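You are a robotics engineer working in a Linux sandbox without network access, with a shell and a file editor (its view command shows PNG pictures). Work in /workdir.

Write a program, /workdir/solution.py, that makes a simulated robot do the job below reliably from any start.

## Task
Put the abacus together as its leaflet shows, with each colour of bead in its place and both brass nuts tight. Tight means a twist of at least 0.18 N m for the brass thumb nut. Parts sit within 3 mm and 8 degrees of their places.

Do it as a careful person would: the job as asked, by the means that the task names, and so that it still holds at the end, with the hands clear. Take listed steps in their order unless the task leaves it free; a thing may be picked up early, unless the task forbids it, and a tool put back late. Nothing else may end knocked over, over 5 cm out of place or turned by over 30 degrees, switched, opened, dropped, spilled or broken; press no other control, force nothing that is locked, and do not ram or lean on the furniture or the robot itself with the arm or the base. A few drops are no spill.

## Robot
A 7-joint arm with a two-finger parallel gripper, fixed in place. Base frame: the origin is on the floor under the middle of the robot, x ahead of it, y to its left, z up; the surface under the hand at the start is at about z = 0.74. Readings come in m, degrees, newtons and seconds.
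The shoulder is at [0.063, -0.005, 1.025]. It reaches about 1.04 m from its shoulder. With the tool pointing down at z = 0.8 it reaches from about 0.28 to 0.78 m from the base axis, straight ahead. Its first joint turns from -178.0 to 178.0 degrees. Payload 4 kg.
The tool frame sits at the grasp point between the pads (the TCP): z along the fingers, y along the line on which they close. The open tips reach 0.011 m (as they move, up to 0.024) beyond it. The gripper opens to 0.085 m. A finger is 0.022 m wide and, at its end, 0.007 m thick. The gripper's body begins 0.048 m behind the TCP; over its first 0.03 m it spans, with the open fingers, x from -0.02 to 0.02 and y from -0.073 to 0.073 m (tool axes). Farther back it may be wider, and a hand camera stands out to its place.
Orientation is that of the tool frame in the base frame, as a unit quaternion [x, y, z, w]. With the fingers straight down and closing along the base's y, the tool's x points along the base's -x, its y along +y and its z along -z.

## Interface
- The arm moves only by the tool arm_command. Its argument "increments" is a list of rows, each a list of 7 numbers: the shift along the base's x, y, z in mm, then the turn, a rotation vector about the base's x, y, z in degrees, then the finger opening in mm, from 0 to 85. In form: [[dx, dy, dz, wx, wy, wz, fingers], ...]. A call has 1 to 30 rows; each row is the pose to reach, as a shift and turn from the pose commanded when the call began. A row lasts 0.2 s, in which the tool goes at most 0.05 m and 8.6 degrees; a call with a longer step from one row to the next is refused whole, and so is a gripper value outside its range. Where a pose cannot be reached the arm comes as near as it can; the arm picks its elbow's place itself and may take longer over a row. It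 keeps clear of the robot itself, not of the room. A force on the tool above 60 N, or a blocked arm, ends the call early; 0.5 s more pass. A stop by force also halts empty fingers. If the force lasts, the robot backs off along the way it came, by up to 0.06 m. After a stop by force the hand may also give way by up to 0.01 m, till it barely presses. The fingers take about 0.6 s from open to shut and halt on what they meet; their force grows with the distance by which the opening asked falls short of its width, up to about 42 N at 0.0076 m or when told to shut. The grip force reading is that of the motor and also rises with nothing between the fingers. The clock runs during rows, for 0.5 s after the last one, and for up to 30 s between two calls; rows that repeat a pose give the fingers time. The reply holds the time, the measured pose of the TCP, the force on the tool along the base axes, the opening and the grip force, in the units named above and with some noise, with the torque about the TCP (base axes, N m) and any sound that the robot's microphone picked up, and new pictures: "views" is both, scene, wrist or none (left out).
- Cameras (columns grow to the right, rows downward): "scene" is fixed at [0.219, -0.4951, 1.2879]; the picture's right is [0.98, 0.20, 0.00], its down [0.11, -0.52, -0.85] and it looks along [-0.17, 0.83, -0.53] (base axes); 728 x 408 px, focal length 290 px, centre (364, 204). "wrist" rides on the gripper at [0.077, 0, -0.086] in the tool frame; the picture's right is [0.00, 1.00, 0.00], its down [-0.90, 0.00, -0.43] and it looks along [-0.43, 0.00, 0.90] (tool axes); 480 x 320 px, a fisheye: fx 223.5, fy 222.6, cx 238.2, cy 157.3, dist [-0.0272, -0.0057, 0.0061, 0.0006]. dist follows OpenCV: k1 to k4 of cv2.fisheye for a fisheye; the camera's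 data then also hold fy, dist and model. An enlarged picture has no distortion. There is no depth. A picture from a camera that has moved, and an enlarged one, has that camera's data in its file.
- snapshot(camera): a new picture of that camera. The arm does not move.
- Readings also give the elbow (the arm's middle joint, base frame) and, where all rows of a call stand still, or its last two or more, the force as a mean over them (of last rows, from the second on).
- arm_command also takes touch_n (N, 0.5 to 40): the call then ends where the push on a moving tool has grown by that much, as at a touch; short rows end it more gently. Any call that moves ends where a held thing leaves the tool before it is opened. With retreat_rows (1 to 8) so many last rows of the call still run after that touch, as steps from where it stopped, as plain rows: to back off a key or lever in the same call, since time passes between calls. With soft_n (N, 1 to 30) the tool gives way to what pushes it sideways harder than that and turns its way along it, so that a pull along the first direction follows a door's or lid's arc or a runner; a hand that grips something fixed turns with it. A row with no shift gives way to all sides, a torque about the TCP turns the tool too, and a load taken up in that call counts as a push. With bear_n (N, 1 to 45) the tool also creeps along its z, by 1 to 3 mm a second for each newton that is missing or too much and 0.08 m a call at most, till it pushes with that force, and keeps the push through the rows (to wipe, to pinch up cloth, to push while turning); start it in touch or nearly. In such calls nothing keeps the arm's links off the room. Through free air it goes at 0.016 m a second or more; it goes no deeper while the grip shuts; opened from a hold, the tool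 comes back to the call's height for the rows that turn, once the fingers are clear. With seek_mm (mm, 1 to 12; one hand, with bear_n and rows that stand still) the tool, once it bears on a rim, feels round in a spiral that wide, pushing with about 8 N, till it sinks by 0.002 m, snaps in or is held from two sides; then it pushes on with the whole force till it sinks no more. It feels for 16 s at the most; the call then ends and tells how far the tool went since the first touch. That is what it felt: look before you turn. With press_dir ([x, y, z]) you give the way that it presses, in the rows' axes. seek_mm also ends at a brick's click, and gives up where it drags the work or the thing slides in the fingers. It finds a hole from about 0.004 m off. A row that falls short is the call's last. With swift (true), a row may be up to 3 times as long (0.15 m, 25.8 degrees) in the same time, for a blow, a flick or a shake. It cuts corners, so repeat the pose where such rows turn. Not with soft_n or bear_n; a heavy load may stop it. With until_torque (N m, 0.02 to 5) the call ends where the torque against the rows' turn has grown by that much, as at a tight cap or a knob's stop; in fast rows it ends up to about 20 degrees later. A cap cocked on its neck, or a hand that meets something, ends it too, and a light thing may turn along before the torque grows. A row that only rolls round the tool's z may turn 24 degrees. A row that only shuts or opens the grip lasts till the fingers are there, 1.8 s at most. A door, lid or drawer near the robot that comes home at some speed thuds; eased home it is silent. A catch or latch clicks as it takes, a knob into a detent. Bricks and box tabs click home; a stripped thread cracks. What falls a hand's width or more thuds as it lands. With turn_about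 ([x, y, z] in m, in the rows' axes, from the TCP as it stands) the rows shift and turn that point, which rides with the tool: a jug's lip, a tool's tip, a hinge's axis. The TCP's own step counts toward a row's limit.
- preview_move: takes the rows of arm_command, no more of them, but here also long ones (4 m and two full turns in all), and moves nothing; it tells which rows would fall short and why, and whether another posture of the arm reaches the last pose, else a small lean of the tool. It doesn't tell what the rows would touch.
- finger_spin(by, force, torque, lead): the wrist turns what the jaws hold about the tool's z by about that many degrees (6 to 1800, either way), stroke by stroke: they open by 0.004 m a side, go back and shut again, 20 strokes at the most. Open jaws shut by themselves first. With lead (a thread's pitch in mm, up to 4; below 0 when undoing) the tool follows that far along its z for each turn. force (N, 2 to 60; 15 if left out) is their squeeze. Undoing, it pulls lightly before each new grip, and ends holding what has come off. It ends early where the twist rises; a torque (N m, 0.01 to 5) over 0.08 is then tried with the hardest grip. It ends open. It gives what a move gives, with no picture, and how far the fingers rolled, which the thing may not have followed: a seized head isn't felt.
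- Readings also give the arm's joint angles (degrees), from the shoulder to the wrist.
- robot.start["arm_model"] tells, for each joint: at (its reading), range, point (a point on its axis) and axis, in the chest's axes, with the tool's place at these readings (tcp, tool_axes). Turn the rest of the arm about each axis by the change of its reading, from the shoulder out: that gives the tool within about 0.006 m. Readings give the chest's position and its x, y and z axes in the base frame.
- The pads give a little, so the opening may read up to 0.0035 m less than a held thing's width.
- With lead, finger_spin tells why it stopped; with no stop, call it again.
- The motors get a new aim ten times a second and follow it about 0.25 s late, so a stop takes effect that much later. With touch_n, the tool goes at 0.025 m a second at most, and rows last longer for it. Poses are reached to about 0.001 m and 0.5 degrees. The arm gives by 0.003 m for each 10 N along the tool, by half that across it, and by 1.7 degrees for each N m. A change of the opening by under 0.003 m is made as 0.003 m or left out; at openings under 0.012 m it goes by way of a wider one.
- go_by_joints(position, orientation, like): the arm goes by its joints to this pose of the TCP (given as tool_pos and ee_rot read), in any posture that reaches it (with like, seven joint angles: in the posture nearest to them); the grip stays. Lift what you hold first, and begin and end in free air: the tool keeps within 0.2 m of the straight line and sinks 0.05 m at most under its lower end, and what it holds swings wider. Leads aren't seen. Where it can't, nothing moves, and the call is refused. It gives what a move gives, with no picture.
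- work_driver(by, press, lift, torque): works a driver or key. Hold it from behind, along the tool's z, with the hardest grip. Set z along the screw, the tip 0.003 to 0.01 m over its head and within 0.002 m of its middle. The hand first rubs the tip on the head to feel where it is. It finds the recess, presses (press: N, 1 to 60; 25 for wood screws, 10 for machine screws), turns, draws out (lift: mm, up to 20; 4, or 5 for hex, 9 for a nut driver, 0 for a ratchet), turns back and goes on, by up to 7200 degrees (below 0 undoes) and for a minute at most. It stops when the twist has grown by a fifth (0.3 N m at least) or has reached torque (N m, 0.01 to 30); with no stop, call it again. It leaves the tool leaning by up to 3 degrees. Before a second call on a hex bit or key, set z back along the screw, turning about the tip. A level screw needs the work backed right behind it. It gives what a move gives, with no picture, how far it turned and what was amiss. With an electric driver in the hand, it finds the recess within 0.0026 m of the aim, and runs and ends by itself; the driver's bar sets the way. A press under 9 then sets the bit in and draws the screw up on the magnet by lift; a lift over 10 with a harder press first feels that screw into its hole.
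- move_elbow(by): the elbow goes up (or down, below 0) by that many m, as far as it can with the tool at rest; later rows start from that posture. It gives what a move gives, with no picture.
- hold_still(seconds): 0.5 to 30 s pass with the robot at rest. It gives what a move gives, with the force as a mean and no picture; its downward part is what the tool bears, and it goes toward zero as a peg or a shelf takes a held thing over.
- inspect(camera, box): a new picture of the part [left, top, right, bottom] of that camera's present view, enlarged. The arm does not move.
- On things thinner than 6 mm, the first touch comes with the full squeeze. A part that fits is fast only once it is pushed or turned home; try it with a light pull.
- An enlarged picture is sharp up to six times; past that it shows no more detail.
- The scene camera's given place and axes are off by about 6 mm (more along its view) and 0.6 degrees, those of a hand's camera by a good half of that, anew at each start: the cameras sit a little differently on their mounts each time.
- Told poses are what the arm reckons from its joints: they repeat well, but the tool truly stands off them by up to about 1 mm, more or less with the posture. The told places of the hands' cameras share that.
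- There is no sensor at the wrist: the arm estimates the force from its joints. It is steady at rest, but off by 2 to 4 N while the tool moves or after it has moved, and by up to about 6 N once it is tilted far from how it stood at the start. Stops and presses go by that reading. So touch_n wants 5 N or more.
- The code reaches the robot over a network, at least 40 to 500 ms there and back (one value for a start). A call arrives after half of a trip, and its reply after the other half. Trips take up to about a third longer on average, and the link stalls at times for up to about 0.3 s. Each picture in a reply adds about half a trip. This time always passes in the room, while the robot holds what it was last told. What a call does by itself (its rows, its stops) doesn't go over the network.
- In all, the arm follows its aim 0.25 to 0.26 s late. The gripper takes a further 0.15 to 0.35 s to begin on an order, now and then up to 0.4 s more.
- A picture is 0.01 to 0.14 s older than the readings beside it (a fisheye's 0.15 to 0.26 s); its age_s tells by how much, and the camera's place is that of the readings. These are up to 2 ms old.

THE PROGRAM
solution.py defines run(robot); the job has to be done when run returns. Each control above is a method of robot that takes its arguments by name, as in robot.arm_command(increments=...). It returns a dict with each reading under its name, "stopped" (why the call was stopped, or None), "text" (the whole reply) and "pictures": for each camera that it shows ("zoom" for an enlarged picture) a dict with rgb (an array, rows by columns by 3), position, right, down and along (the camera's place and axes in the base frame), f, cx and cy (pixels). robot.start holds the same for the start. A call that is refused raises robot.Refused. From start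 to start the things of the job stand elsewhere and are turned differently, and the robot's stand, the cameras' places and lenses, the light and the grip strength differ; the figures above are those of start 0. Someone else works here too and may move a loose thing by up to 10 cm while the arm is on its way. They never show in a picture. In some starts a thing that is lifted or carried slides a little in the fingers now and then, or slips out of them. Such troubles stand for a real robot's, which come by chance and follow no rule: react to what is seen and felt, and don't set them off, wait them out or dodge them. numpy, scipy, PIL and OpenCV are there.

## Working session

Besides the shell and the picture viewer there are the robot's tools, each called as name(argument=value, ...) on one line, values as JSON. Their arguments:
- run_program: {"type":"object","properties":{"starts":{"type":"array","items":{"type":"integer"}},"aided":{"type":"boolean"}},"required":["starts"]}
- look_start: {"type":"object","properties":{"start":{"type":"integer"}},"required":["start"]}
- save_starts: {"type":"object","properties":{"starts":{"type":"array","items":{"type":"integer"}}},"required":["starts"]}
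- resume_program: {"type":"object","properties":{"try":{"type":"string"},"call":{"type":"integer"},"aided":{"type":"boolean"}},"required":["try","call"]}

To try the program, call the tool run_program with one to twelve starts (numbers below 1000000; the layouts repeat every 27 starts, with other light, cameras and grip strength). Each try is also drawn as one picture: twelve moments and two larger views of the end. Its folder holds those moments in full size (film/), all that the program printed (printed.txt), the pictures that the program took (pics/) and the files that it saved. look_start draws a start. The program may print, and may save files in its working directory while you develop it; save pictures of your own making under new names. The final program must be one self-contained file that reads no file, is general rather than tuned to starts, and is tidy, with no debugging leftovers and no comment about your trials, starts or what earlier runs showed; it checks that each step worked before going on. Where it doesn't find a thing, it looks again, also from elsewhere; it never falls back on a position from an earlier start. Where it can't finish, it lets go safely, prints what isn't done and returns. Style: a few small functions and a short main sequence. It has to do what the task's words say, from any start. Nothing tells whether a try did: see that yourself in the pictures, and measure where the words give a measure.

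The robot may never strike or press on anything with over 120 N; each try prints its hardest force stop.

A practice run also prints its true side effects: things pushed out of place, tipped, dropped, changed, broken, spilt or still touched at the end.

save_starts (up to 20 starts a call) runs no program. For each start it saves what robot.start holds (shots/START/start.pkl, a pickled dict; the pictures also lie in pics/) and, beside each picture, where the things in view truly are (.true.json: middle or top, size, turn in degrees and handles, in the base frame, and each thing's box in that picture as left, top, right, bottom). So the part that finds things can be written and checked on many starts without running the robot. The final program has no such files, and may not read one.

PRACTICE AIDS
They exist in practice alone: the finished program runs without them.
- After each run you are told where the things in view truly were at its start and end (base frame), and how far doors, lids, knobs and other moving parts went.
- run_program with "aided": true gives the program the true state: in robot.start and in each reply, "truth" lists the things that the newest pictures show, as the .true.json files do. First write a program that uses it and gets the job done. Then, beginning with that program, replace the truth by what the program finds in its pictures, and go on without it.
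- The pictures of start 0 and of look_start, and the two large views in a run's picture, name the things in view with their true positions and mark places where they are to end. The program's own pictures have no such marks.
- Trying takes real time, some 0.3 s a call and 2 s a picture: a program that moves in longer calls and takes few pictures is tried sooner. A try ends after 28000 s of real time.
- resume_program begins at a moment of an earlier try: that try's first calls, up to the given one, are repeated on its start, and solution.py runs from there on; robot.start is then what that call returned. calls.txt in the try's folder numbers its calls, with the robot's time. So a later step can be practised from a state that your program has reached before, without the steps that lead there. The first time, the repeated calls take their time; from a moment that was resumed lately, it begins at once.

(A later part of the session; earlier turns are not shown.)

View /workdir/tmp/b.png

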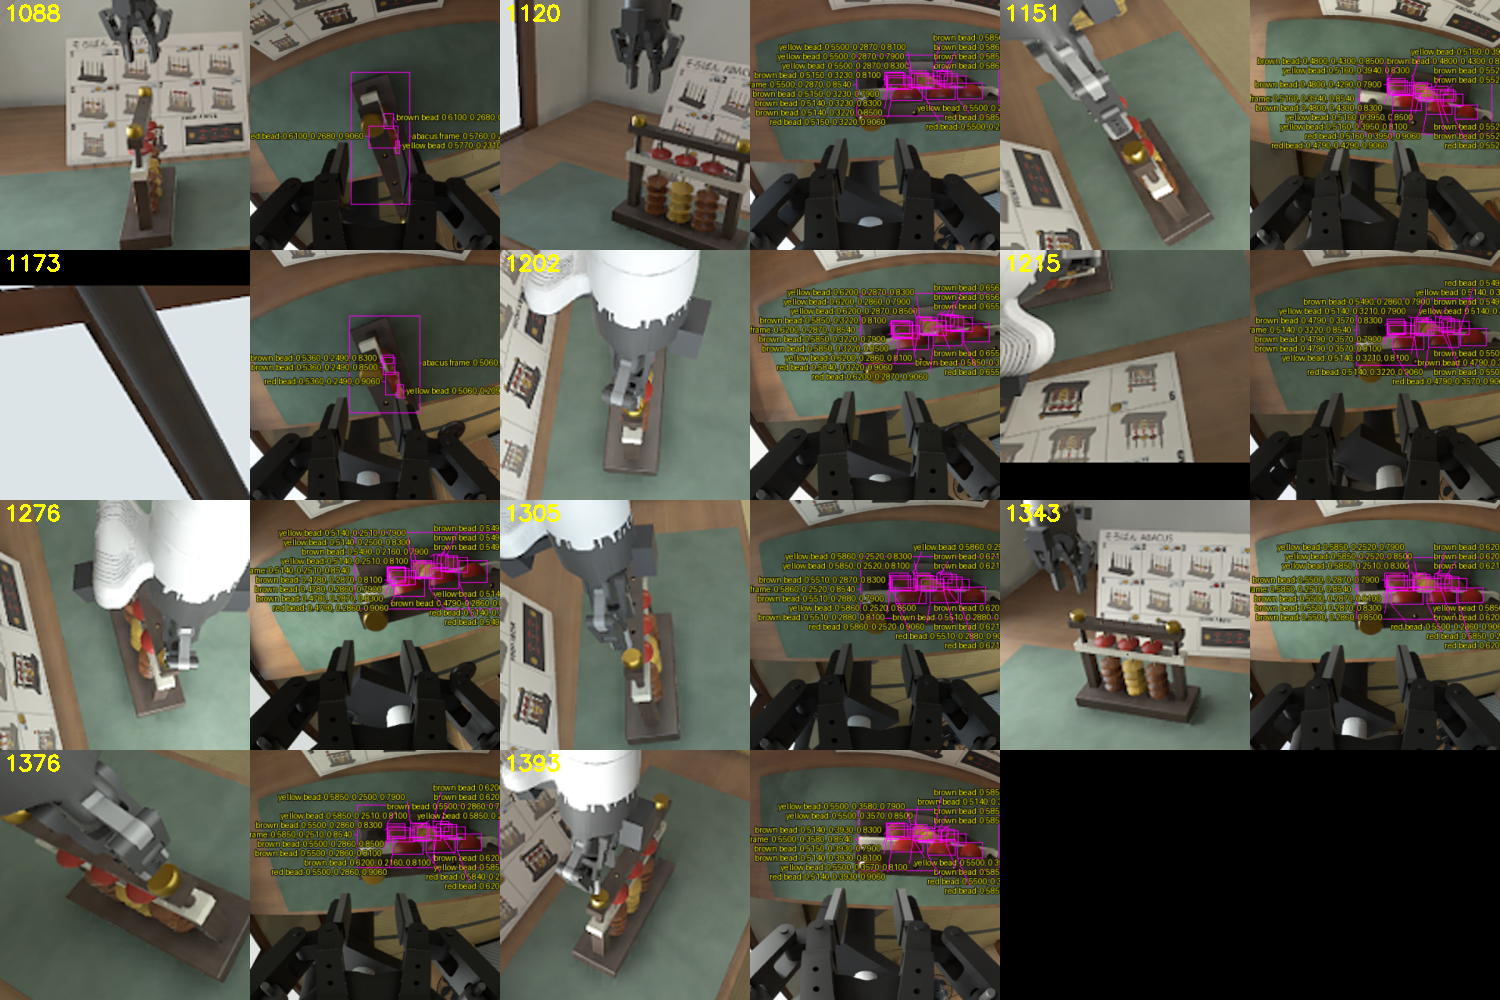

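run_program(starts=[1624,1657,1685,1716,1749,1777,1806,1834,1838,1868,1908,1936])

```text
start 1624: the program ran to its end; ended at 1213 s after 483 calls; force stops 0; side effects: none; picture: runs/027_start1624/film.png
truly, at the start (base frame, m): abacus frame middle [0.62, 0.286, 0.854], turned -45.0 degrees; brown bead middle [0.428, 0.255, 0.759], turned -180.0 degrees; yellow bead middle [0.675, 0.005, 0.759], turned 168.0 degrees; brown bead middle [0.517, 0.177, 0.759], turned -78.0 degrees; brown bead middle [0.363, 0.293, 0.759], turned 119.0 degrees; yellow bead middle [0.362, 0.414, 0.759], turned 124.0 degrees; brown bead middle [0.555, 0.111, 0.759], turned 136.0 degrees; brown bead middle [0.515, 0.561, 0.759], turned -137.0 degrees; yellow bead middle [0.754, 0.046, 0.759], turned 34.0 degrees; brown bead middle [0.807, -0.007, 0.759], turned 71.0 degrees; brown bead middle [0.472, 0.416, 0.759], turned 87.0 degrees; yellow bead middle [0.859, 0.062, 0.759], turned -159.0 degrees; brown bead middle [0.367, 0.564, 0.759], turned 123.0 degrees; red bead middle [0.725, 0.275, 0.759], turned -126.0 degrees; red bead middle [0.292, 0.466, 0.759], turned 125.0 degrees; red bead middle [0.735, -0.098, 0.759], turned 99.0 degrees
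truly, at the end (base frame, m): abacus frame middle [0.62, 0.286, 0.854], turned -45.0 degrees; brown bead middle [0.655, 0.251, 0.81], turned 128.0 degrees; yellow bead middle [0.62, 0.286, 0.83], turned 122.0 degrees; brown bead middle [0.655, 0.251, 0.79], turned -129.0 degrees; brown bead middle [0.655, 0.251, 0.83], turned 2.0 degrees; yellow bead middle [0.62, 0.287, 0.81], turned 14.0 degrees; brown bead middle [0.585, 0.322, 0.79], turned 76.0 degrees; brown bead middle [0.585, 0.322, 0.83], turned 132.0 degrees; yellow bead middle [0.619, 0.286, 0.79], turned -15.0 degrees; brown bead middle [0.655, 0.251, 0.85], turned 33.0 degrees; brown bead middle [0.585, 0.322, 0.81], turned -3.0 degrees; yellow bead middle [0.62, 0.286, 0.85], turned 155.0 degrees; brown bead middle [0.585, 0.322, 0.85], turned 7.0 degrees; red bead middle [0.656, 0.251, 0.906], turned 129.0 degrees; red bead middle [0.62, 0.286, 0.906], turned 20.0 degrees; red bead middle [0.585, 0.321, 0.906], turned 70.0 degrees
Trying again: the brown bead does not lie as it was seen.
The abacus is together and both nuts are tight.

start 1657: the program ran to its end; ended at 1237 s after 519 calls; force stops 0; side effects: none; picture: runs/027_start1657/film.png
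truly, at the start (base frame, m): abacus frame middle [0.458, 0.17, 0.854], turned -141.0 degrees; brown bead middle [0.32, 0.17, 0.759], turned 154.0 degrees; yellow bead middle [0.654, -0.029, 0.759], turned 22.0 degrees; brown bead middle [0.59, 0.118, 0.759], turned 116.0 degrees; brown bead middle [0.315, 0.368, 0.759], turned 38.0 degrees; yellow bead middle [0.213, 0.315, 0.759], turned 52.0 degrees; brown bead middle [0.64, 0.069, 0.759], turned -58.0 degrees; brown bead middle [0.364, 0.424, 0.759], turned -117.0 degrees; yellow bead middle [0.789, -0.045, 0.759], turned -22.0 degrees; brown bead middle [0.58, -0.087, 0.759], turned -40.0 degrees; brown bead middle [0.271, 0.414, 0.759], turned -57.0 degrees; yellow bead middle [0.494, 0.008, 0.759], turned 36.0 degrees; brown bead middle [0.634, 0.19, 0.759], turned -50.0 degrees; red bead middle [0.651, -0.158, 0.759], turned 71.0 degrees; red bead middle [0.32, 0.274, 0.759], turned -145.0 degrees; red bead middle [0.565, 0.035, 0.759], turned -105.0 degrees
truly, at the end (base frame, m): abacus frame middle [0.458, 0.169, 0.854], turned -141.0 degrees; brown bead middle [0.419, 0.137, 0.79], turned 94.0 degrees; yellow bead middle [0.458, 0.169, 0.81], turned 61.0 degrees; brown bead middle [0.497, 0.2, 0.79], turned 159.0 degrees; brown bead middle [0.42, 0.137, 0.83], turned -32.0 degrees; yellow bead middle [0.458, 0.168, 0.83], turned 23.0 degrees; brown bead middle [0.496, 0.2, 0.81], turned -14.0 degrees; brown bead middle [0.496, 0.201, 0.83], turned -116.0 degrees; yellow bead middle [0.458, 0.168, 0.85], turned 17.0 degrees; brown bead middle [0.42, 0.137, 0.85], turned 9.0 degrees; brown bead middle [0.496, 0.201, 0.85], turned -74.0 degrees; yellow bead middle [0.458, 0.169, 0.79], turned 99.0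 degrees; brown bead middle [0.42, 0.137, 0.81], turned -21.0 degrees; red bead middle [0.497, 0.2, 0.906], turned 125.0 degrees; red bead middle [0.459, 0.169, 0.906], turned -121.0 degrees; red bead middle [0.42, 0.137, 0.906], turned -63.0 degrees
Trying again: the yellow bead does not lie as it was seen.
The abacus is together and both nuts are tight.

start 1685: the program ran to its end; ended at 1261 s after 504 calls; force stops 0; side effects: none; picture: runs/027_start1685/film.png
truly, at the start (base frame, m): abacus frame middle [0.585, 0.18, 0.854], turned -45.0 degrees; brown bead middle [0.529, 0.059, 0.759], turned -51.0 degrees; yellow bead middle [0.719, -0.166, 0.759], turned 172.0 degrees; brown bead middle [0.505, -0.022, 0.759], turned -61.0 degrees; brown bead middle [0.359, 0.133, 0.759], turned 90.0 degrees; yellow bead middle [0.385, 0.32, 0.759], turned -166.0 degrees; brown bead middle [0.584, -0.048, 0.759], turned -40.0 degrees; brown bead middle [0.352, 0.443, 0.759], turned -143.0 degrees; yellow bead middle [0.838, -0.082, 0.759], turned -99.0 degrees; brown bead middle [0.709, -0.067, 0.759], turned 31.0 degrees; brown bead middle [0.282, 0.4, 0.759], turned 76.0 degrees; yellow bead middle [0.719, 0.046, 0.759], turned 145.0 degrees; brown bead middle [0.428, 0.068, 0.759], turned 93.0 degrees; red bead middle [0.761, -0.112, 0.759], turned -109.0 degrees; red bead middle [0.19, 0.286, 0.759], turned -91.0 degrees; red bead middle [0.669, 0.208, 0.759], turned 46.0 degrees
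truly, at the end (base frame, m): abacus frame middle [0.582, 0.178, 0.854], turned -43.0 degrees; brown bead middle [0.618, 0.143, 0.79], turned -101.0 degrees; yellow bead middle [0.582, 0.177, 0.85], turned 111.0 degrees; brown bead middle [0.618, 0.143, 0.81], turned -97.0 degrees; brown bead middle [0.618, 0.143, 0.83], turned 2.0 degrees; yellow bead middle [0.582, 0.178, 0.81], turned 94.0 degrees; brown bead middle [0.545, 0.212, 0.81], turned -78.0 degrees; brown bead middle [0.618, 0.143, 0.85], turned 113.0 degrees; yellow bead middle [0.582, 0.178, 0.83], turned -151.0 degrees; brown bead middle [0.546, 0.212, 0.83], turned 2.0 degrees; brown bead middle [0.545, 0.212, 0.85], turned -35.0 degrees; yellow bead middle [0.582, 0.178, 0.79], turned 78.0 degrees; brown bead middle [0.546, 0.212, 0.79], turned 34.0 degrees; red bead middle [0.582, 0.177, 0.906], turned -138.0 degrees; red bead middle [0.546, 0.212, 0.906], turned 179.0 degrees; red bead middle [0.619, 0.143, 0.906], turned -10.0 degrees
Trying again: the nut needs a better grip.
Trying again: the nut needs a better grip.
The abacus is together and both nuts are tight.

start 1716: the program ran to its end; ended at 1233 s after 489 calls; force stops 0; side effects: none; picture: runs/027_start1716/film.png
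truly, at the start (base frame, m): abacus frame middle [0.514, 0.316, 0.854], turned -45.0 degrees; brown bead middle [0.393, 0.195, 0.759], turned -41.0 degrees; yellow bead middle [0.691, -0.063, 0.753], turned -32.0 degrees; brown bead middle [0.515, 0.043, 0.759], turned 76.0 degrees; brown bead middle [0.328, 0.505, 0.759], turned 111.0 degrees; yellow bead middle [0.24, 0.326, 0.759], turned -170.0 degrees; brown bead middle [0.528, 0.163, 0.759], turned 96.0 degrees; brown bead middle [0.372, 0.329, 0.759], turned -47.0 degrees; yellow bead middle [0.672, 0.129, 0.759], turned -15.0 degrees; brown bead middle [0.801, 0.219, 0.759], turned 141.0 degrees; brown bead middle [0.241, 0.46, 0.759], turned 167.0 degrees; yellow bead middle [0.443, 0.104, 0.759], turned -99.0 degrees; brown bead middle [0.591, 0.34, 0.759], turned 19.0 degrees; red bead middle [0.705, 0.034, 0.759], turned 130.0 degrees; red bead middle [0.125, 0.431, 0.759], turned 132.0 degrees; red bead middle [0.748, 0.074, 0.759], turned -127.0 degrees
truly, at the end (base frame, m): abacus frame middle [0.515, 0.316, 0.854], turned -45.0 degrees; brown bead middle [0.479, 0.351, 0.81], turned -121.0 degrees; yellow bead middle [0.515, 0.316, 0.85], turned -90.0 degrees; brown bead middle [0.48, 0.351, 0.83], turned 39.0 degrees; brown bead middle [0.551, 0.28, 0.83], turned 12.0 degrees; yellow bead middle [0.515, 0.316, 0.83], turned 50.0 degrees; brown bead middle [0.551, 0.28, 0.81], turned 28.0 degrees; brown bead middle [0.48, 0.351, 0.79], turned 176.0 degrees; yellow bead middle [0.515, 0.316, 0.81], turned -87.0 degrees; brown bead middle [0.551, 0.28, 0.85], turned 52.0 degrees; brown bead middle [0.48, 0.351, 0.85], turned 47.0 degrees; yellow bead middle [0.515, 0.316, 0.79], turned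 -162.0 degrees; brown bead middle [0.551, 0.28, 0.79], turned -78.0 degrees; red bead middle [0.515, 0.316, 0.906], turned 84.0 degrees; red bead middle [0.48, 0.351, 0.906], turned 12.0 degrees; red bead middle [0.55, 0.281, 0.906], turned 158.0 degrees
Trying again: the nut needs a better grip.
The abacus is together and both nuts are tight.

start 1749: the program ran to its end; ended at 1335 s after 490 calls; force stops 0; side effects: none; picture: runs/027_start1749/film.png
truly, at the start (base frame, m): abacus frame middle [0.514, 0.322, 0.854], turned -45.0 degrees; brown bead middle [0.269, 0.439, 0.759], turned 66.0 degrees; yellow bead middle [0.679, 0.022, 0.759], turned -138.0 degrees; brown bead middle [0.64, -0.03, 0.759], turned 76.0 degrees; brown bead middle [0.283, 0.285, 0.759], turned -144.0 degrees; yellow bead middle [0.252, 0.587, 0.759], turned 52.0 degrees; brown bead middle [0.449, 0.122, 0.759], turned -43.0 degrees; brown bead middle [0.386, 0.262, 0.759], turned -79.0 degrees; yellow bead middle [0.452, 0.223, 0.759], turned -104.0 degrees; brown bead middle [0.421, 0.516, 0.759], turned 76.0 degrees; yellow bead middle [0.602, 0.332, 0.759], turned -97.0 degrees; brown bead middle [0.407, 0.152, 0.759], turned -19.0 degrees; red bead middle [0.576, 0.008, 0.759], turned 166.0 degrees; red bead middle [0.227, 0.325, 0.759], turned 88.0 degrees; red bead middle [0.792, 0.065, 0.759], turned 127.0 degrees; white beam middle [0.322, 0.653, 0.757], turned -79.0 degrees
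truly, at the end (base frame, m): abacus frame middle [0.512, 0.32, 0.854], turned -46.0 degrees; brown bead middle [0.546, 0.284, 0.85], turned -38.0 degrees; yellow bead middle [0.511, 0.32, 0.83], turned 168.0 degrees; brown bead middle [0.477, 0.356, 0.85], turned 40.0 degrees; brown bead middle [0.477, 0.355, 0.83], turned 157.0 degrees; yellow bead middle [0.512, 0.32, 0.85], turned -69.0 degrees; brown bead middle [0.477, 0.355, 0.81], turned -100.0 degrees; brown bead middle [0.546, 0.284, 0.79], turned -147.0 degrees; yellow bead middle [0.511, 0.32, 0.81], turned 178.0 degrees; brown bead middle [0.476, 0.355, 0.79], turned 9.0 degrees; brown bead middle [0.546, 0.284, 0.83], turned -46.0 degrees; yellow bead middle [0.511, 0.32, 0.79], turned 169.0 degrees; brown bead middle [0.546, 0.284, 0.81], turned -30.0 degrees; red bead middle [0.511, 0.32, 0.906], turned 127.0 degrees; red bead middle [0.546, 0.285, 0.906], turned -15.0 degrees; red bead middle [0.476, 0.356, 0.906], turned 80.0 degrees
The abacus is together and both nuts are tight.

start 1777: the program ran to its end; ended at 1676 s after 660 calls; force stops 0; side effects: none; picture: runs/027_start1777/film.png
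truly, at the start (base frame, m): abacus frame middle [0.514, 0.322, 0.854], turned -45.0 degrees; brown bead middle [0.253, 0.307, 0.759], turned -6.0 degrees; yellow bead middle [0.579, 0.086, 0.759], turned 73.0 degrees; brown bead middle [0.5, 0.15, 0.759], turned -156.0 degrees; brown bead middle [0.27, 0.546, 0.759], turned -67.0 degrees; yellow bead middle [0.375, 0.154, 0.753], turned -93.0 degrees; brown bead middle [0.804, 0.206, 0.759], turned -50.0 degrees; brown bead middle [0.468, 0.481, 0.759], turned 109.0 degrees; yellow bead middle [0.759, 0.072, 0.759], turned 97.0 degrees; brown bead middle [0.453, 0.108, 0.759], turned -49.0 degrees; brown bead middle [0.22, 0.509, 0.759], turned 108.0 degrees; yellow bead middle [0.639, 0.228, 0.759], turned 56.0 degrees; brown bead middle [0.542, 0.418, 0.759], turned -37.0 degrees; red bead middle [0.546, 0.008, 0.759], turned -150.0 degrees; red bead middle [0.189, 0.373, 0.759], turned -87.0 degrees; red bead middle [0.675, -0.021, 0.759], turned 86.0 degrees
truly, at the end (base frame, m): abacus frame middle [0.514, 0.322, 0.854], turned -45.0 degrees; brown bead middle [0.549, 0.286, 0.83], turned -145.0 degrees; yellow bead middle [0.514, 0.322, 0.85], turned 7.0 degrees; brown bead middle [0.549, 0.286, 0.81], turned 109.0 degrees; brown bead middle [0.549, 0.286, 0.85], turned -166.0 degrees; yellow bead middle [0.514, 0.321, 0.81], turned -32.0 degrees; brown bead middle [0.479, 0.357, 0.83], turned -152.0 degrees; brown bead middle [0.479, 0.357, 0.79], turned 10.0 degrees; yellow bead middle [0.514, 0.321, 0.83], turned 35.0 degrees; brown bead middle [0.479, 0.357, 0.81], turned -101.0 degrees; brown bead middle [0.479, 0.357, 0.85], turned -10.0 degrees; yellow bead middle [0.514, 0.321, 0.79],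 turned 59.0 degrees; brown bead middle [0.549, 0.286, 0.79], turned -98.0 degrees; red bead middle [0.549, 0.286, 0.906], turned 166.0 degrees; red bead middle [0.514, 0.322, 0.906], turned 148.0 degrees; red bead middle [0.479, 0.357, 0.906], turned 28.0 degrees
Trying again: a part slipped out of the fingers.
Trying again: the red bead does not lie as it was seen.
Trying again: a part slipped out of the fingers.
Trying again: a part slipped out of the fingers.
Trying again: the nut needs a better grip.
Trying again: the nut needs a better grip.
Trying again: no nut is to be seen.
Trying again: the nut needs a better grip.
The abacus is together and both nuts are tight.

start 1806: the program ran to its end; ended at 1221 s after 463 calls; force stops 0; side effects: none; picture: runs/027_start1806/film.png
truly, at the start (base frame, m): abacus frame middle [0.549, 0.216, 0.854], turned -45.0 degrees; brown bead middle [0.302, 0.392, 0.759], turned -11.0 degrees; yellow bead middle [0.526, -0.037, 0.759], turned 82.0 degrees; brown bead middle [0.609, 0.26, 0.759], turned -177.0 degrees; brown bead middle [0.313, 0.486, 0.759], turned 136.0 degrees; yellow bead middle [0.252, 0.442, 0.759], turned -108.0 degrees; brown bead middle [0.435, 0.056, 0.759], turned -68.0 degrees; brown bead middle [0.409, 0.544, 0.759], turned -119.0 degrees; yellow bead middle [0.864, 0.121, 0.75], turned -61.0 degrees; brown bead middle [0.754, -0.04, 0.759], turned 71.0 degrees; brown bead middle [0.372, 0.418, 0.759], turned -130.0 degrees; yellow bead middle [0.658, -0.012, 0.759], turned -144.0 degrees; brown bead middle [0.549, 0.338, 0.759], turned 170.0 degrees; red bead middle [0.481, 0.136, 0.759], turned 33.0 degrees; red bead middle [0.177, 0.363, 0.759], turned 179.0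 degrees; red bead middle [0.638, 0.094, 0.759], turned 132.0 degrees
truly, at the end (base frame, m): abacus frame middle [0.55, 0.217, 0.854], turned -45.0 degrees; brown bead middle [0.585, 0.182, 0.83], turned -149.0 degrees; yellow bead middle [0.55, 0.217, 0.79], turned 25.0 degrees; brown bead middle [0.585, 0.181, 0.79], turned 97.0 degrees; brown bead middle [0.515, 0.253, 0.85], turned 34.0 degrees; yellow bead middle [0.55, 0.217, 0.85], turned 141.0 degrees; brown bead middle [0.585, 0.182, 0.81], turned -120.0 degrees; brown bead middle [0.586, 0.182, 0.85], turned 144.0 degrees; yellow bead middle [0.551, 0.217, 0.83], turned -143.0 degrees; brown bead middle [0.515, 0.253, 0.83], turned 29.0 degrees; brown bead middle [0.515, 0.252, 0.81], turned 108.0 degrees; yellow bead middle [0.55, 0.217, 0.81], turned 166.0 degrees; brown bead middle [0.515, 0.252, 0.79], turned 105.0 degrees; red bead middle [0.586, 0.182, 0.906], turned 4.0 degrees; red bead middle [0.515, 0.253, 0.906], turned 55.0 degrees; red bead middle [0.55, 0.218, 0.906], turned 115.0 degrees
The abacus is together and both nuts are tight.

start 1834: the program ran to its end; ended at 274 s after 124 calls; force stops 0; side effects: none; picture: runs/027_start1834/film.png
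truly, at the start (base frame, m): abacus frame middle [0.468, 0.349, 0.854], turned 137.0 degrees; brown bead middle [0.274, 0.288, 0.759], turned 85.0 degrees; yellow bead middle [0.406, 0.148, 0.759], turned 85.0 degrees; brown bead middle [0.347, 0.21, 0.759], turned 166.0 degrees; brown bead middle [0.238, 0.491, 0.759], turned -114.0 degrees; yellow bead middle [0.31, 0.359, 0.759], turned -66.0 degrees; brown bead middle [0.535, 0.18, 0.759], turned 54.0 degrees; brown bead middle [0.314, 0.532, 0.759], turned 58.0 degrees; yellow bead middle [0.628, 0.078, 0.759], turned -125.0 degrees; brown bead middle [0.773, 0.228, 0.759], turned -166.0 degrees; brown bead middle [0.124, 0.508, 0.759], turned -179.0 degrees; yellow bead middle [0.647, 0.169, 0.759], turned -120.0 degrees; brown bead middle [0.353, 0.307, 0.759], turned 25.0 degrees; red bead middle [0.5, 0.049, 0.759], turned 119.0 degrees; red bead middle [0.206, 0.619, 0.759], turned -109.0 degrees; red bead middle [0.59, 0.013, 0.759], turned 162.0 degrees
truly, at the end (base frame, m): abacus frame middle [0.468, 0.349, 0.854], turned 137.0 degrees; brown bead middle [0.274, 0.288, 0.759], turned 85.0 degrees; yellow bead middle [0.56, 0.142, 0.759], turned 55.0 degrees; brown bead middle [0.505, 0.316, 0.81], turned 94.0 degrees; brown bead middle [0.238, 0.491, 0.759], turned -114.0 degrees; yellow bead middle [0.468, 0.349, 0.79], turned 164.0 degrees; brown bead middle [0.431, 0.383, 0.79], turned -23.0 degrees; brown bead middle [0.314, 0.532, 0.759], turned 58.0 degrees; yellow bead middle [0.628, 0.078, 0.759], turned -125.0 degrees; brown bead middle [0.773, 0.228, 0.759], turned -166.0 degrees; brown bead middle [0.124, 0.508, 0.759], turned -179.0 degrees; yellow bead middle [0.647, 0.169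, 0.759], turned -120.0 degrees; brown bead middle [0.504, 0.316, 0.79], turned -102.0 degrees; red bead middle [0.5, 0.049, 0.759], turned 119.0 degrees; red bead middle [0.206, 0.619, 0.759], turned -109.0 degrees; red bead middle [0.59, 0.013, 0.759], turned 162.0 degrees
Trying again: the arm was stopped on its way.
Stopped: the arm was stopped on its way. Not done: yellow bead, brown bead, brown bead, yellow bead, brown bead, brown bead, yellow bead, brown bead, beam, red bead, red bead, red bead, top bar, nut, nut

start 1838: the program ran to its end; ended at 1267 s after 486 calls; force stops 0; side effects: none; picture: runs/027_start1838/film.png
truly, at the start (base frame, m): abacus frame middle [0.549, 0.286, 0.854], turned -45.0 degrees; brown bead middle [0.434, 0.127, 0.759], turned 127.0 degrees; yellow bead middle [0.466, 0.085, 0.759], turned 109.0 degrees; brown bead middle [0.62, -0.088, 0.754], turned 48.0 degrees; brown bead middle [0.38, 0.433, 0.759], turned -30.0 degrees; yellow bead middle [0.342, 0.28, 0.759], turned -74.0 degrees; brown bead middle [0.536, 0.149, 0.759], turned 169.0 degrees; brown bead middle [0.443, 0.224, 0.759], turned 60.0 degrees; yellow bead middle [0.556, 0.044, 0.759], turned -142.0 degrees; brown bead middle [0.666, 0.133, 0.759], turned 35.0 degrees; brown bead middle [0.194, 0.448, 0.759], turned 174.0 degrees; yellow bead middle [0.685, -0.103, 0.759], turned 44.0 degrees; brown bead middle [0.299, 0.525, 0.759], turned 134.0 degrees; red bead middle [0.796, -0.036, 0.75], turned -167.0 degrees; red bead middle [0.37, 0.185, 0.759], turned -150.0 degrees; red bead middle [0.745, 0.078, 0.759], turned 79.0 degrees
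truly, at the end (base frame, m): abacus frame middle [0.549, 0.286, 0.854], turned -45.0 degrees; brown bead middle [0.513, 0.32, 0.81], turned 68.0 degrees; yellow bead middle [0.549, 0.286, 0.81], turned 104.0 degrees; brown bead middle [0.584, 0.251, 0.85], turned -39.0 degrees; brown bead middle [0.513, 0.321, 0.83], turned -168.0 degrees; yellow bead middle [0.549, 0.285, 0.79], turned -178.0 degrees; brown bead middle [0.513, 0.321, 0.79], turned 128.0 degrees; brown bead middle [0.584, 0.25, 0.79], turned -6.0 degrees; yellow bead middle [0.548, 0.286, 0.83], turned 166.0 degrees; brown bead middle [0.583, 0.25, 0.81], turned -14.0 degrees; brown bead middle [0.514, 0.321, 0.85], turned 58.0 degrees; yellow bead middle [0.549, 0.286, 0.85], turned 7.0 degrees; brown bead middle [0.584, 0.25, 0.83], turned 6.0 degrees; red bead middle [0.513, 0.321, 0.906], turned -169.0 degrees; red bead middle [0.583, 0.251, 0.906], turned 134.0 degrees; red bead middle [0.548, 0.286, 0.906], turned 34.0 degrees
Trying again: a part slipped out of the fingers.
Trying again: the nut needs a better grip.
The abacus is together and both nuts are tight.

start 1868: the program ran to its end; ended at 1163 s after 475 calls; force stops 0; side effects: none; picture: runs/027_start1868/film.png
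truly, at the start (base frame, m): abacus frame middle [0.549, 0.357, 0.854], turned -45.0 degrees; brown bead middle [0.362, 0.379, 0.759], turned -123.0 degrees; yellow bead middle [0.675, -0.042, 0.759], turned 64.0 degrees; brown bead middle [0.636, 0.161, 0.759], turned 95.0 degrees; brown bead middle [0.582, 0.426, 0.759], turned -140.0 degrees; yellow bead middle [0.247, 0.556, 0.759], turned -95.0 degrees; brown bead middle [0.808, 0.149, 0.759], turned 35.0 degrees; brown bead middle [0.438, 0.614, 0.759], turned -151.0 degrees; yellow bead middle [0.742, 0.197, 0.759], turned 162.0 degrees; brown bead middle [0.59, 0.037, 0.759], turned -73.0 degrees; brown bead middle [0.353, 0.502, 0.759], turned 12.0 degrees; yellow bead middle [0.384, 0.274, 0.759], turned 153.0 degrees; brown bead middle [0.442, 0.322, 0.759], turned -31.0 degrees; red bead middle [0.474, 0.26, 0.759], turned 151.0 degrees; red bead middle [0.203, 0.491, 0.759], turned -104.0 degrees; red bead middle [0.712, 0.292, 0.759], turned -79.0 degrees
truly, at the end (base frame, m): abacus frame middle [0.549, 0.357, 0.854], turned -45.0 degrees; brown bead middle [0.585, 0.322, 0.81], turned 123.0 degrees; yellow bead middle [0.549, 0.357, 0.85], turned 14.0 degrees; brown bead middle [0.514, 0.392, 0.81], turned 37.0 degrees; brown bead middle [0.585, 0.322, 0.79], turned 124.0 degrees; yellow bead middle [0.549, 0.357, 0.83], turned 147.0 degrees; brown bead middle [0.513, 0.392, 0.85], turned -35.0 degrees; brown bead middle [0.513, 0.392, 0.83], turned 51.0 degrees; yellow bead middle [0.549, 0.357, 0.81], turned 102.0 degrees; brown bead middle [0.585, 0.322, 0.85], turned -124.0 degrees; brown bead middle [0.585, 0.322, 0.83], turned -96.0 degrees; yellow bead middle [0.549, 0.356, 0.79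], turned 47.0 degrees; brown bead middle [0.513, 0.392, 0.79], turned -39.0 degrees; red bead middle [0.584, 0.322, 0.906], turned 104.0 degrees; red bead middle [0.514, 0.392, 0.906], turned 137.0 degrees; red bead middle [0.549, 0.357, 0.906], turned -153.0 degrees
Trying again: the brown bead does not lie as it was seen.
The abacus is together and both nuts are tight.

start 1908: the program ran to its end; ended at 1322 s after 503 calls; force stops 0; side effects: none; picture: runs/027_start1908/film.png
truly, at the start (base frame, m): abacus frame middle [0.625, 0.205, 0.854], turned -45.0 degrees; brown bead middle [0.384, 0.17, 0.759], turned 97.0 degrees; yellow bead middle [0.716, -0.151, 0.759], turned -64.0 degrees; brown bead middle [0.803, 0.035, 0.759], turned -82.0 degrees; brown bead middle [0.325, 0.391, 0.759], turned -31.0 degrees; yellow bead middle [0.337, 0.312, 0.759], turned 46.0 degrees; brown bead middle [0.641, 0.038, 0.759], turned -160.0 degrees; brown bead middle [0.503, 0.129, 0.759], turned 122.0 degrees; yellow bead middle [0.722, -0.053, 0.759], turned 49.0 degrees; brown bead middle [0.845, -0.1, 0.759], turned 83.0 degrees; brown bead middle [0.419, 0.422, 0.759], turned 23.0 degrees; yellow bead middle [0.781, 0.159, 0.759], turned -39.0 degrees; brown bead middle [0.365, 0.249, 0.759], turned -142.0 degrees; red bead middle [0.672, -0.115, 0.759], turned 41.0 degrees; red bead middle [0.256, 0.362, 0.759], turned -131.0 degrees; red bead middle [0.695, 0.253, 0.759], turned -161.0 degrees
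truly, at the end (base frame, m): abacus frame middle [0.625, 0.205, 0.854], turned -46.0 degrees; brown bead middle [0.66, 0.169, 0.81], turned 21.0 degrees; yellow bead middle [0.625, 0.205, 0.85], turned -79.0 degrees; brown bead middle [0.59, 0.241, 0.81], turned -130.0 degrees; brown bead middle [0.66, 0.169, 0.85], turned -142.0 degrees; yellow bead middle [0.625, 0.204, 0.83], turned -43.0 degrees; brown bead middle [0.59, 0.241, 0.79], turned 146.0 degrees; brown bead middle [0.659, 0.169, 0.79], turned 48.0 degrees; yellow bead middle [0.625, 0.205, 0.81], turned 8.0 degrees; brown bead middle [0.59, 0.241, 0.85], turned 33.0 degrees; brown bead middle [0.59, 0.241, 0.83], turned -69.0 degrees; yellow bead middle [0.625, 0.206, 0.79], turned -71.0 degrees; brown bead middle [0.66, 0.169, 0.83], turned 74.0 degrees; red bead middle [0.624, 0.205, 0.906], turned 10.0 degrees; red bead middle [0.589, 0.241, 0.906], turned 123.0 degrees; red bead middle [0.659, 0.169, 0.906], turned 78.0 degrees
The abacus is together and both nuts are tight.

start 1936: the program ran to its end; ended at 1262 s after 472 calls; force stops 0; side effects: none; picture: runs/027_start1936/film.png
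truly, at the start (base frame, m): abacus frame middle [0.514, 0.322, 0.854], turned -45.0 degrees; brown bead middle [0.299, 0.255, 0.759], turned 135.0 degrees; yellow bead middle [0.653, -0.093, 0.753], turned -52.0 degrees; brown bead middle [0.496, 0.055, 0.759], turned 100.0 degrees; brown bead middle [0.279, 0.388, 0.759], turned -136.0 degrees; yellow bead middle [0.224, 0.327, 0.759], turned 10.0 degrees; brown bead middle [0.739, 0.065, 0.759], turned -42.0 degrees; brown bead middle [0.367, 0.322, 0.759], turned 141.0 degrees; yellow bead middle [0.583, 0.029, 0.759], turned -30.0 degrees; brown bead middle [0.663, 0.103, 0.759], turned 5.0 degrees; brown bead middle [0.303, 0.507, 0.759], turned -63.0 degrees; yellow bead middle [0.62, 0.194, 0.759], turned -131.0 degrees; brown bead middle [0.164, 0.436, 0.759], turned 35.0 degrees; red bead middle [0.418, 0.273, 0.759], turned -8.0 degrees; red bead middle [0.33, 0.64, 0.759], turned -12.0 degrees; red bead middle [0.581, 0.139, 0.759], turned 149.0 degrees
truly, at the end (base frame, m): abacus frame middle [0.515, 0.322, 0.854], turned -45.0 degrees; brown bead middle [0.48, 0.358, 0.79], turned 48.0 degrees; yellow bead middle [0.515, 0.321, 0.85], turned -65.0 degrees; brown bead middle [0.55, 0.287, 0.83], turned 54.0 degrees; brown bead middle [0.549, 0.286, 0.81], turned 98.0 degrees; yellow bead middle [0.514, 0.321, 0.81], turned -110.0 degrees; brown bead middle [0.55, 0.287, 0.85], turned -89.0 degrees; brown bead middle [0.549, 0.286, 0.79], turned 14.0 degrees; yellow bead middle [0.515, 0.322, 0.83], turned -82.0 degrees; brown bead middle [0.48, 0.358, 0.81], turned -67.0 degrees; brown bead middle [0.48, 0.358, 0.83], turned -175.0 degrees; yellow bead middle [0.514, 0.322, 0.79], turned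 -167.0 degrees; brown bead middle [0.48, 0.358, 0.85], turned -82.0 degrees; red bead middle [0.55, 0.287, 0.906], turned -37.0 degrees; red bead middle [0.479, 0.357, 0.906], turned -130.0 degrees; red bead middle [0.514, 0.322, 0.906], turned 77.0 degrees
Trying again: the brown bead does not lie as it was seen.
The abacus is together and both nuts are tight.
```

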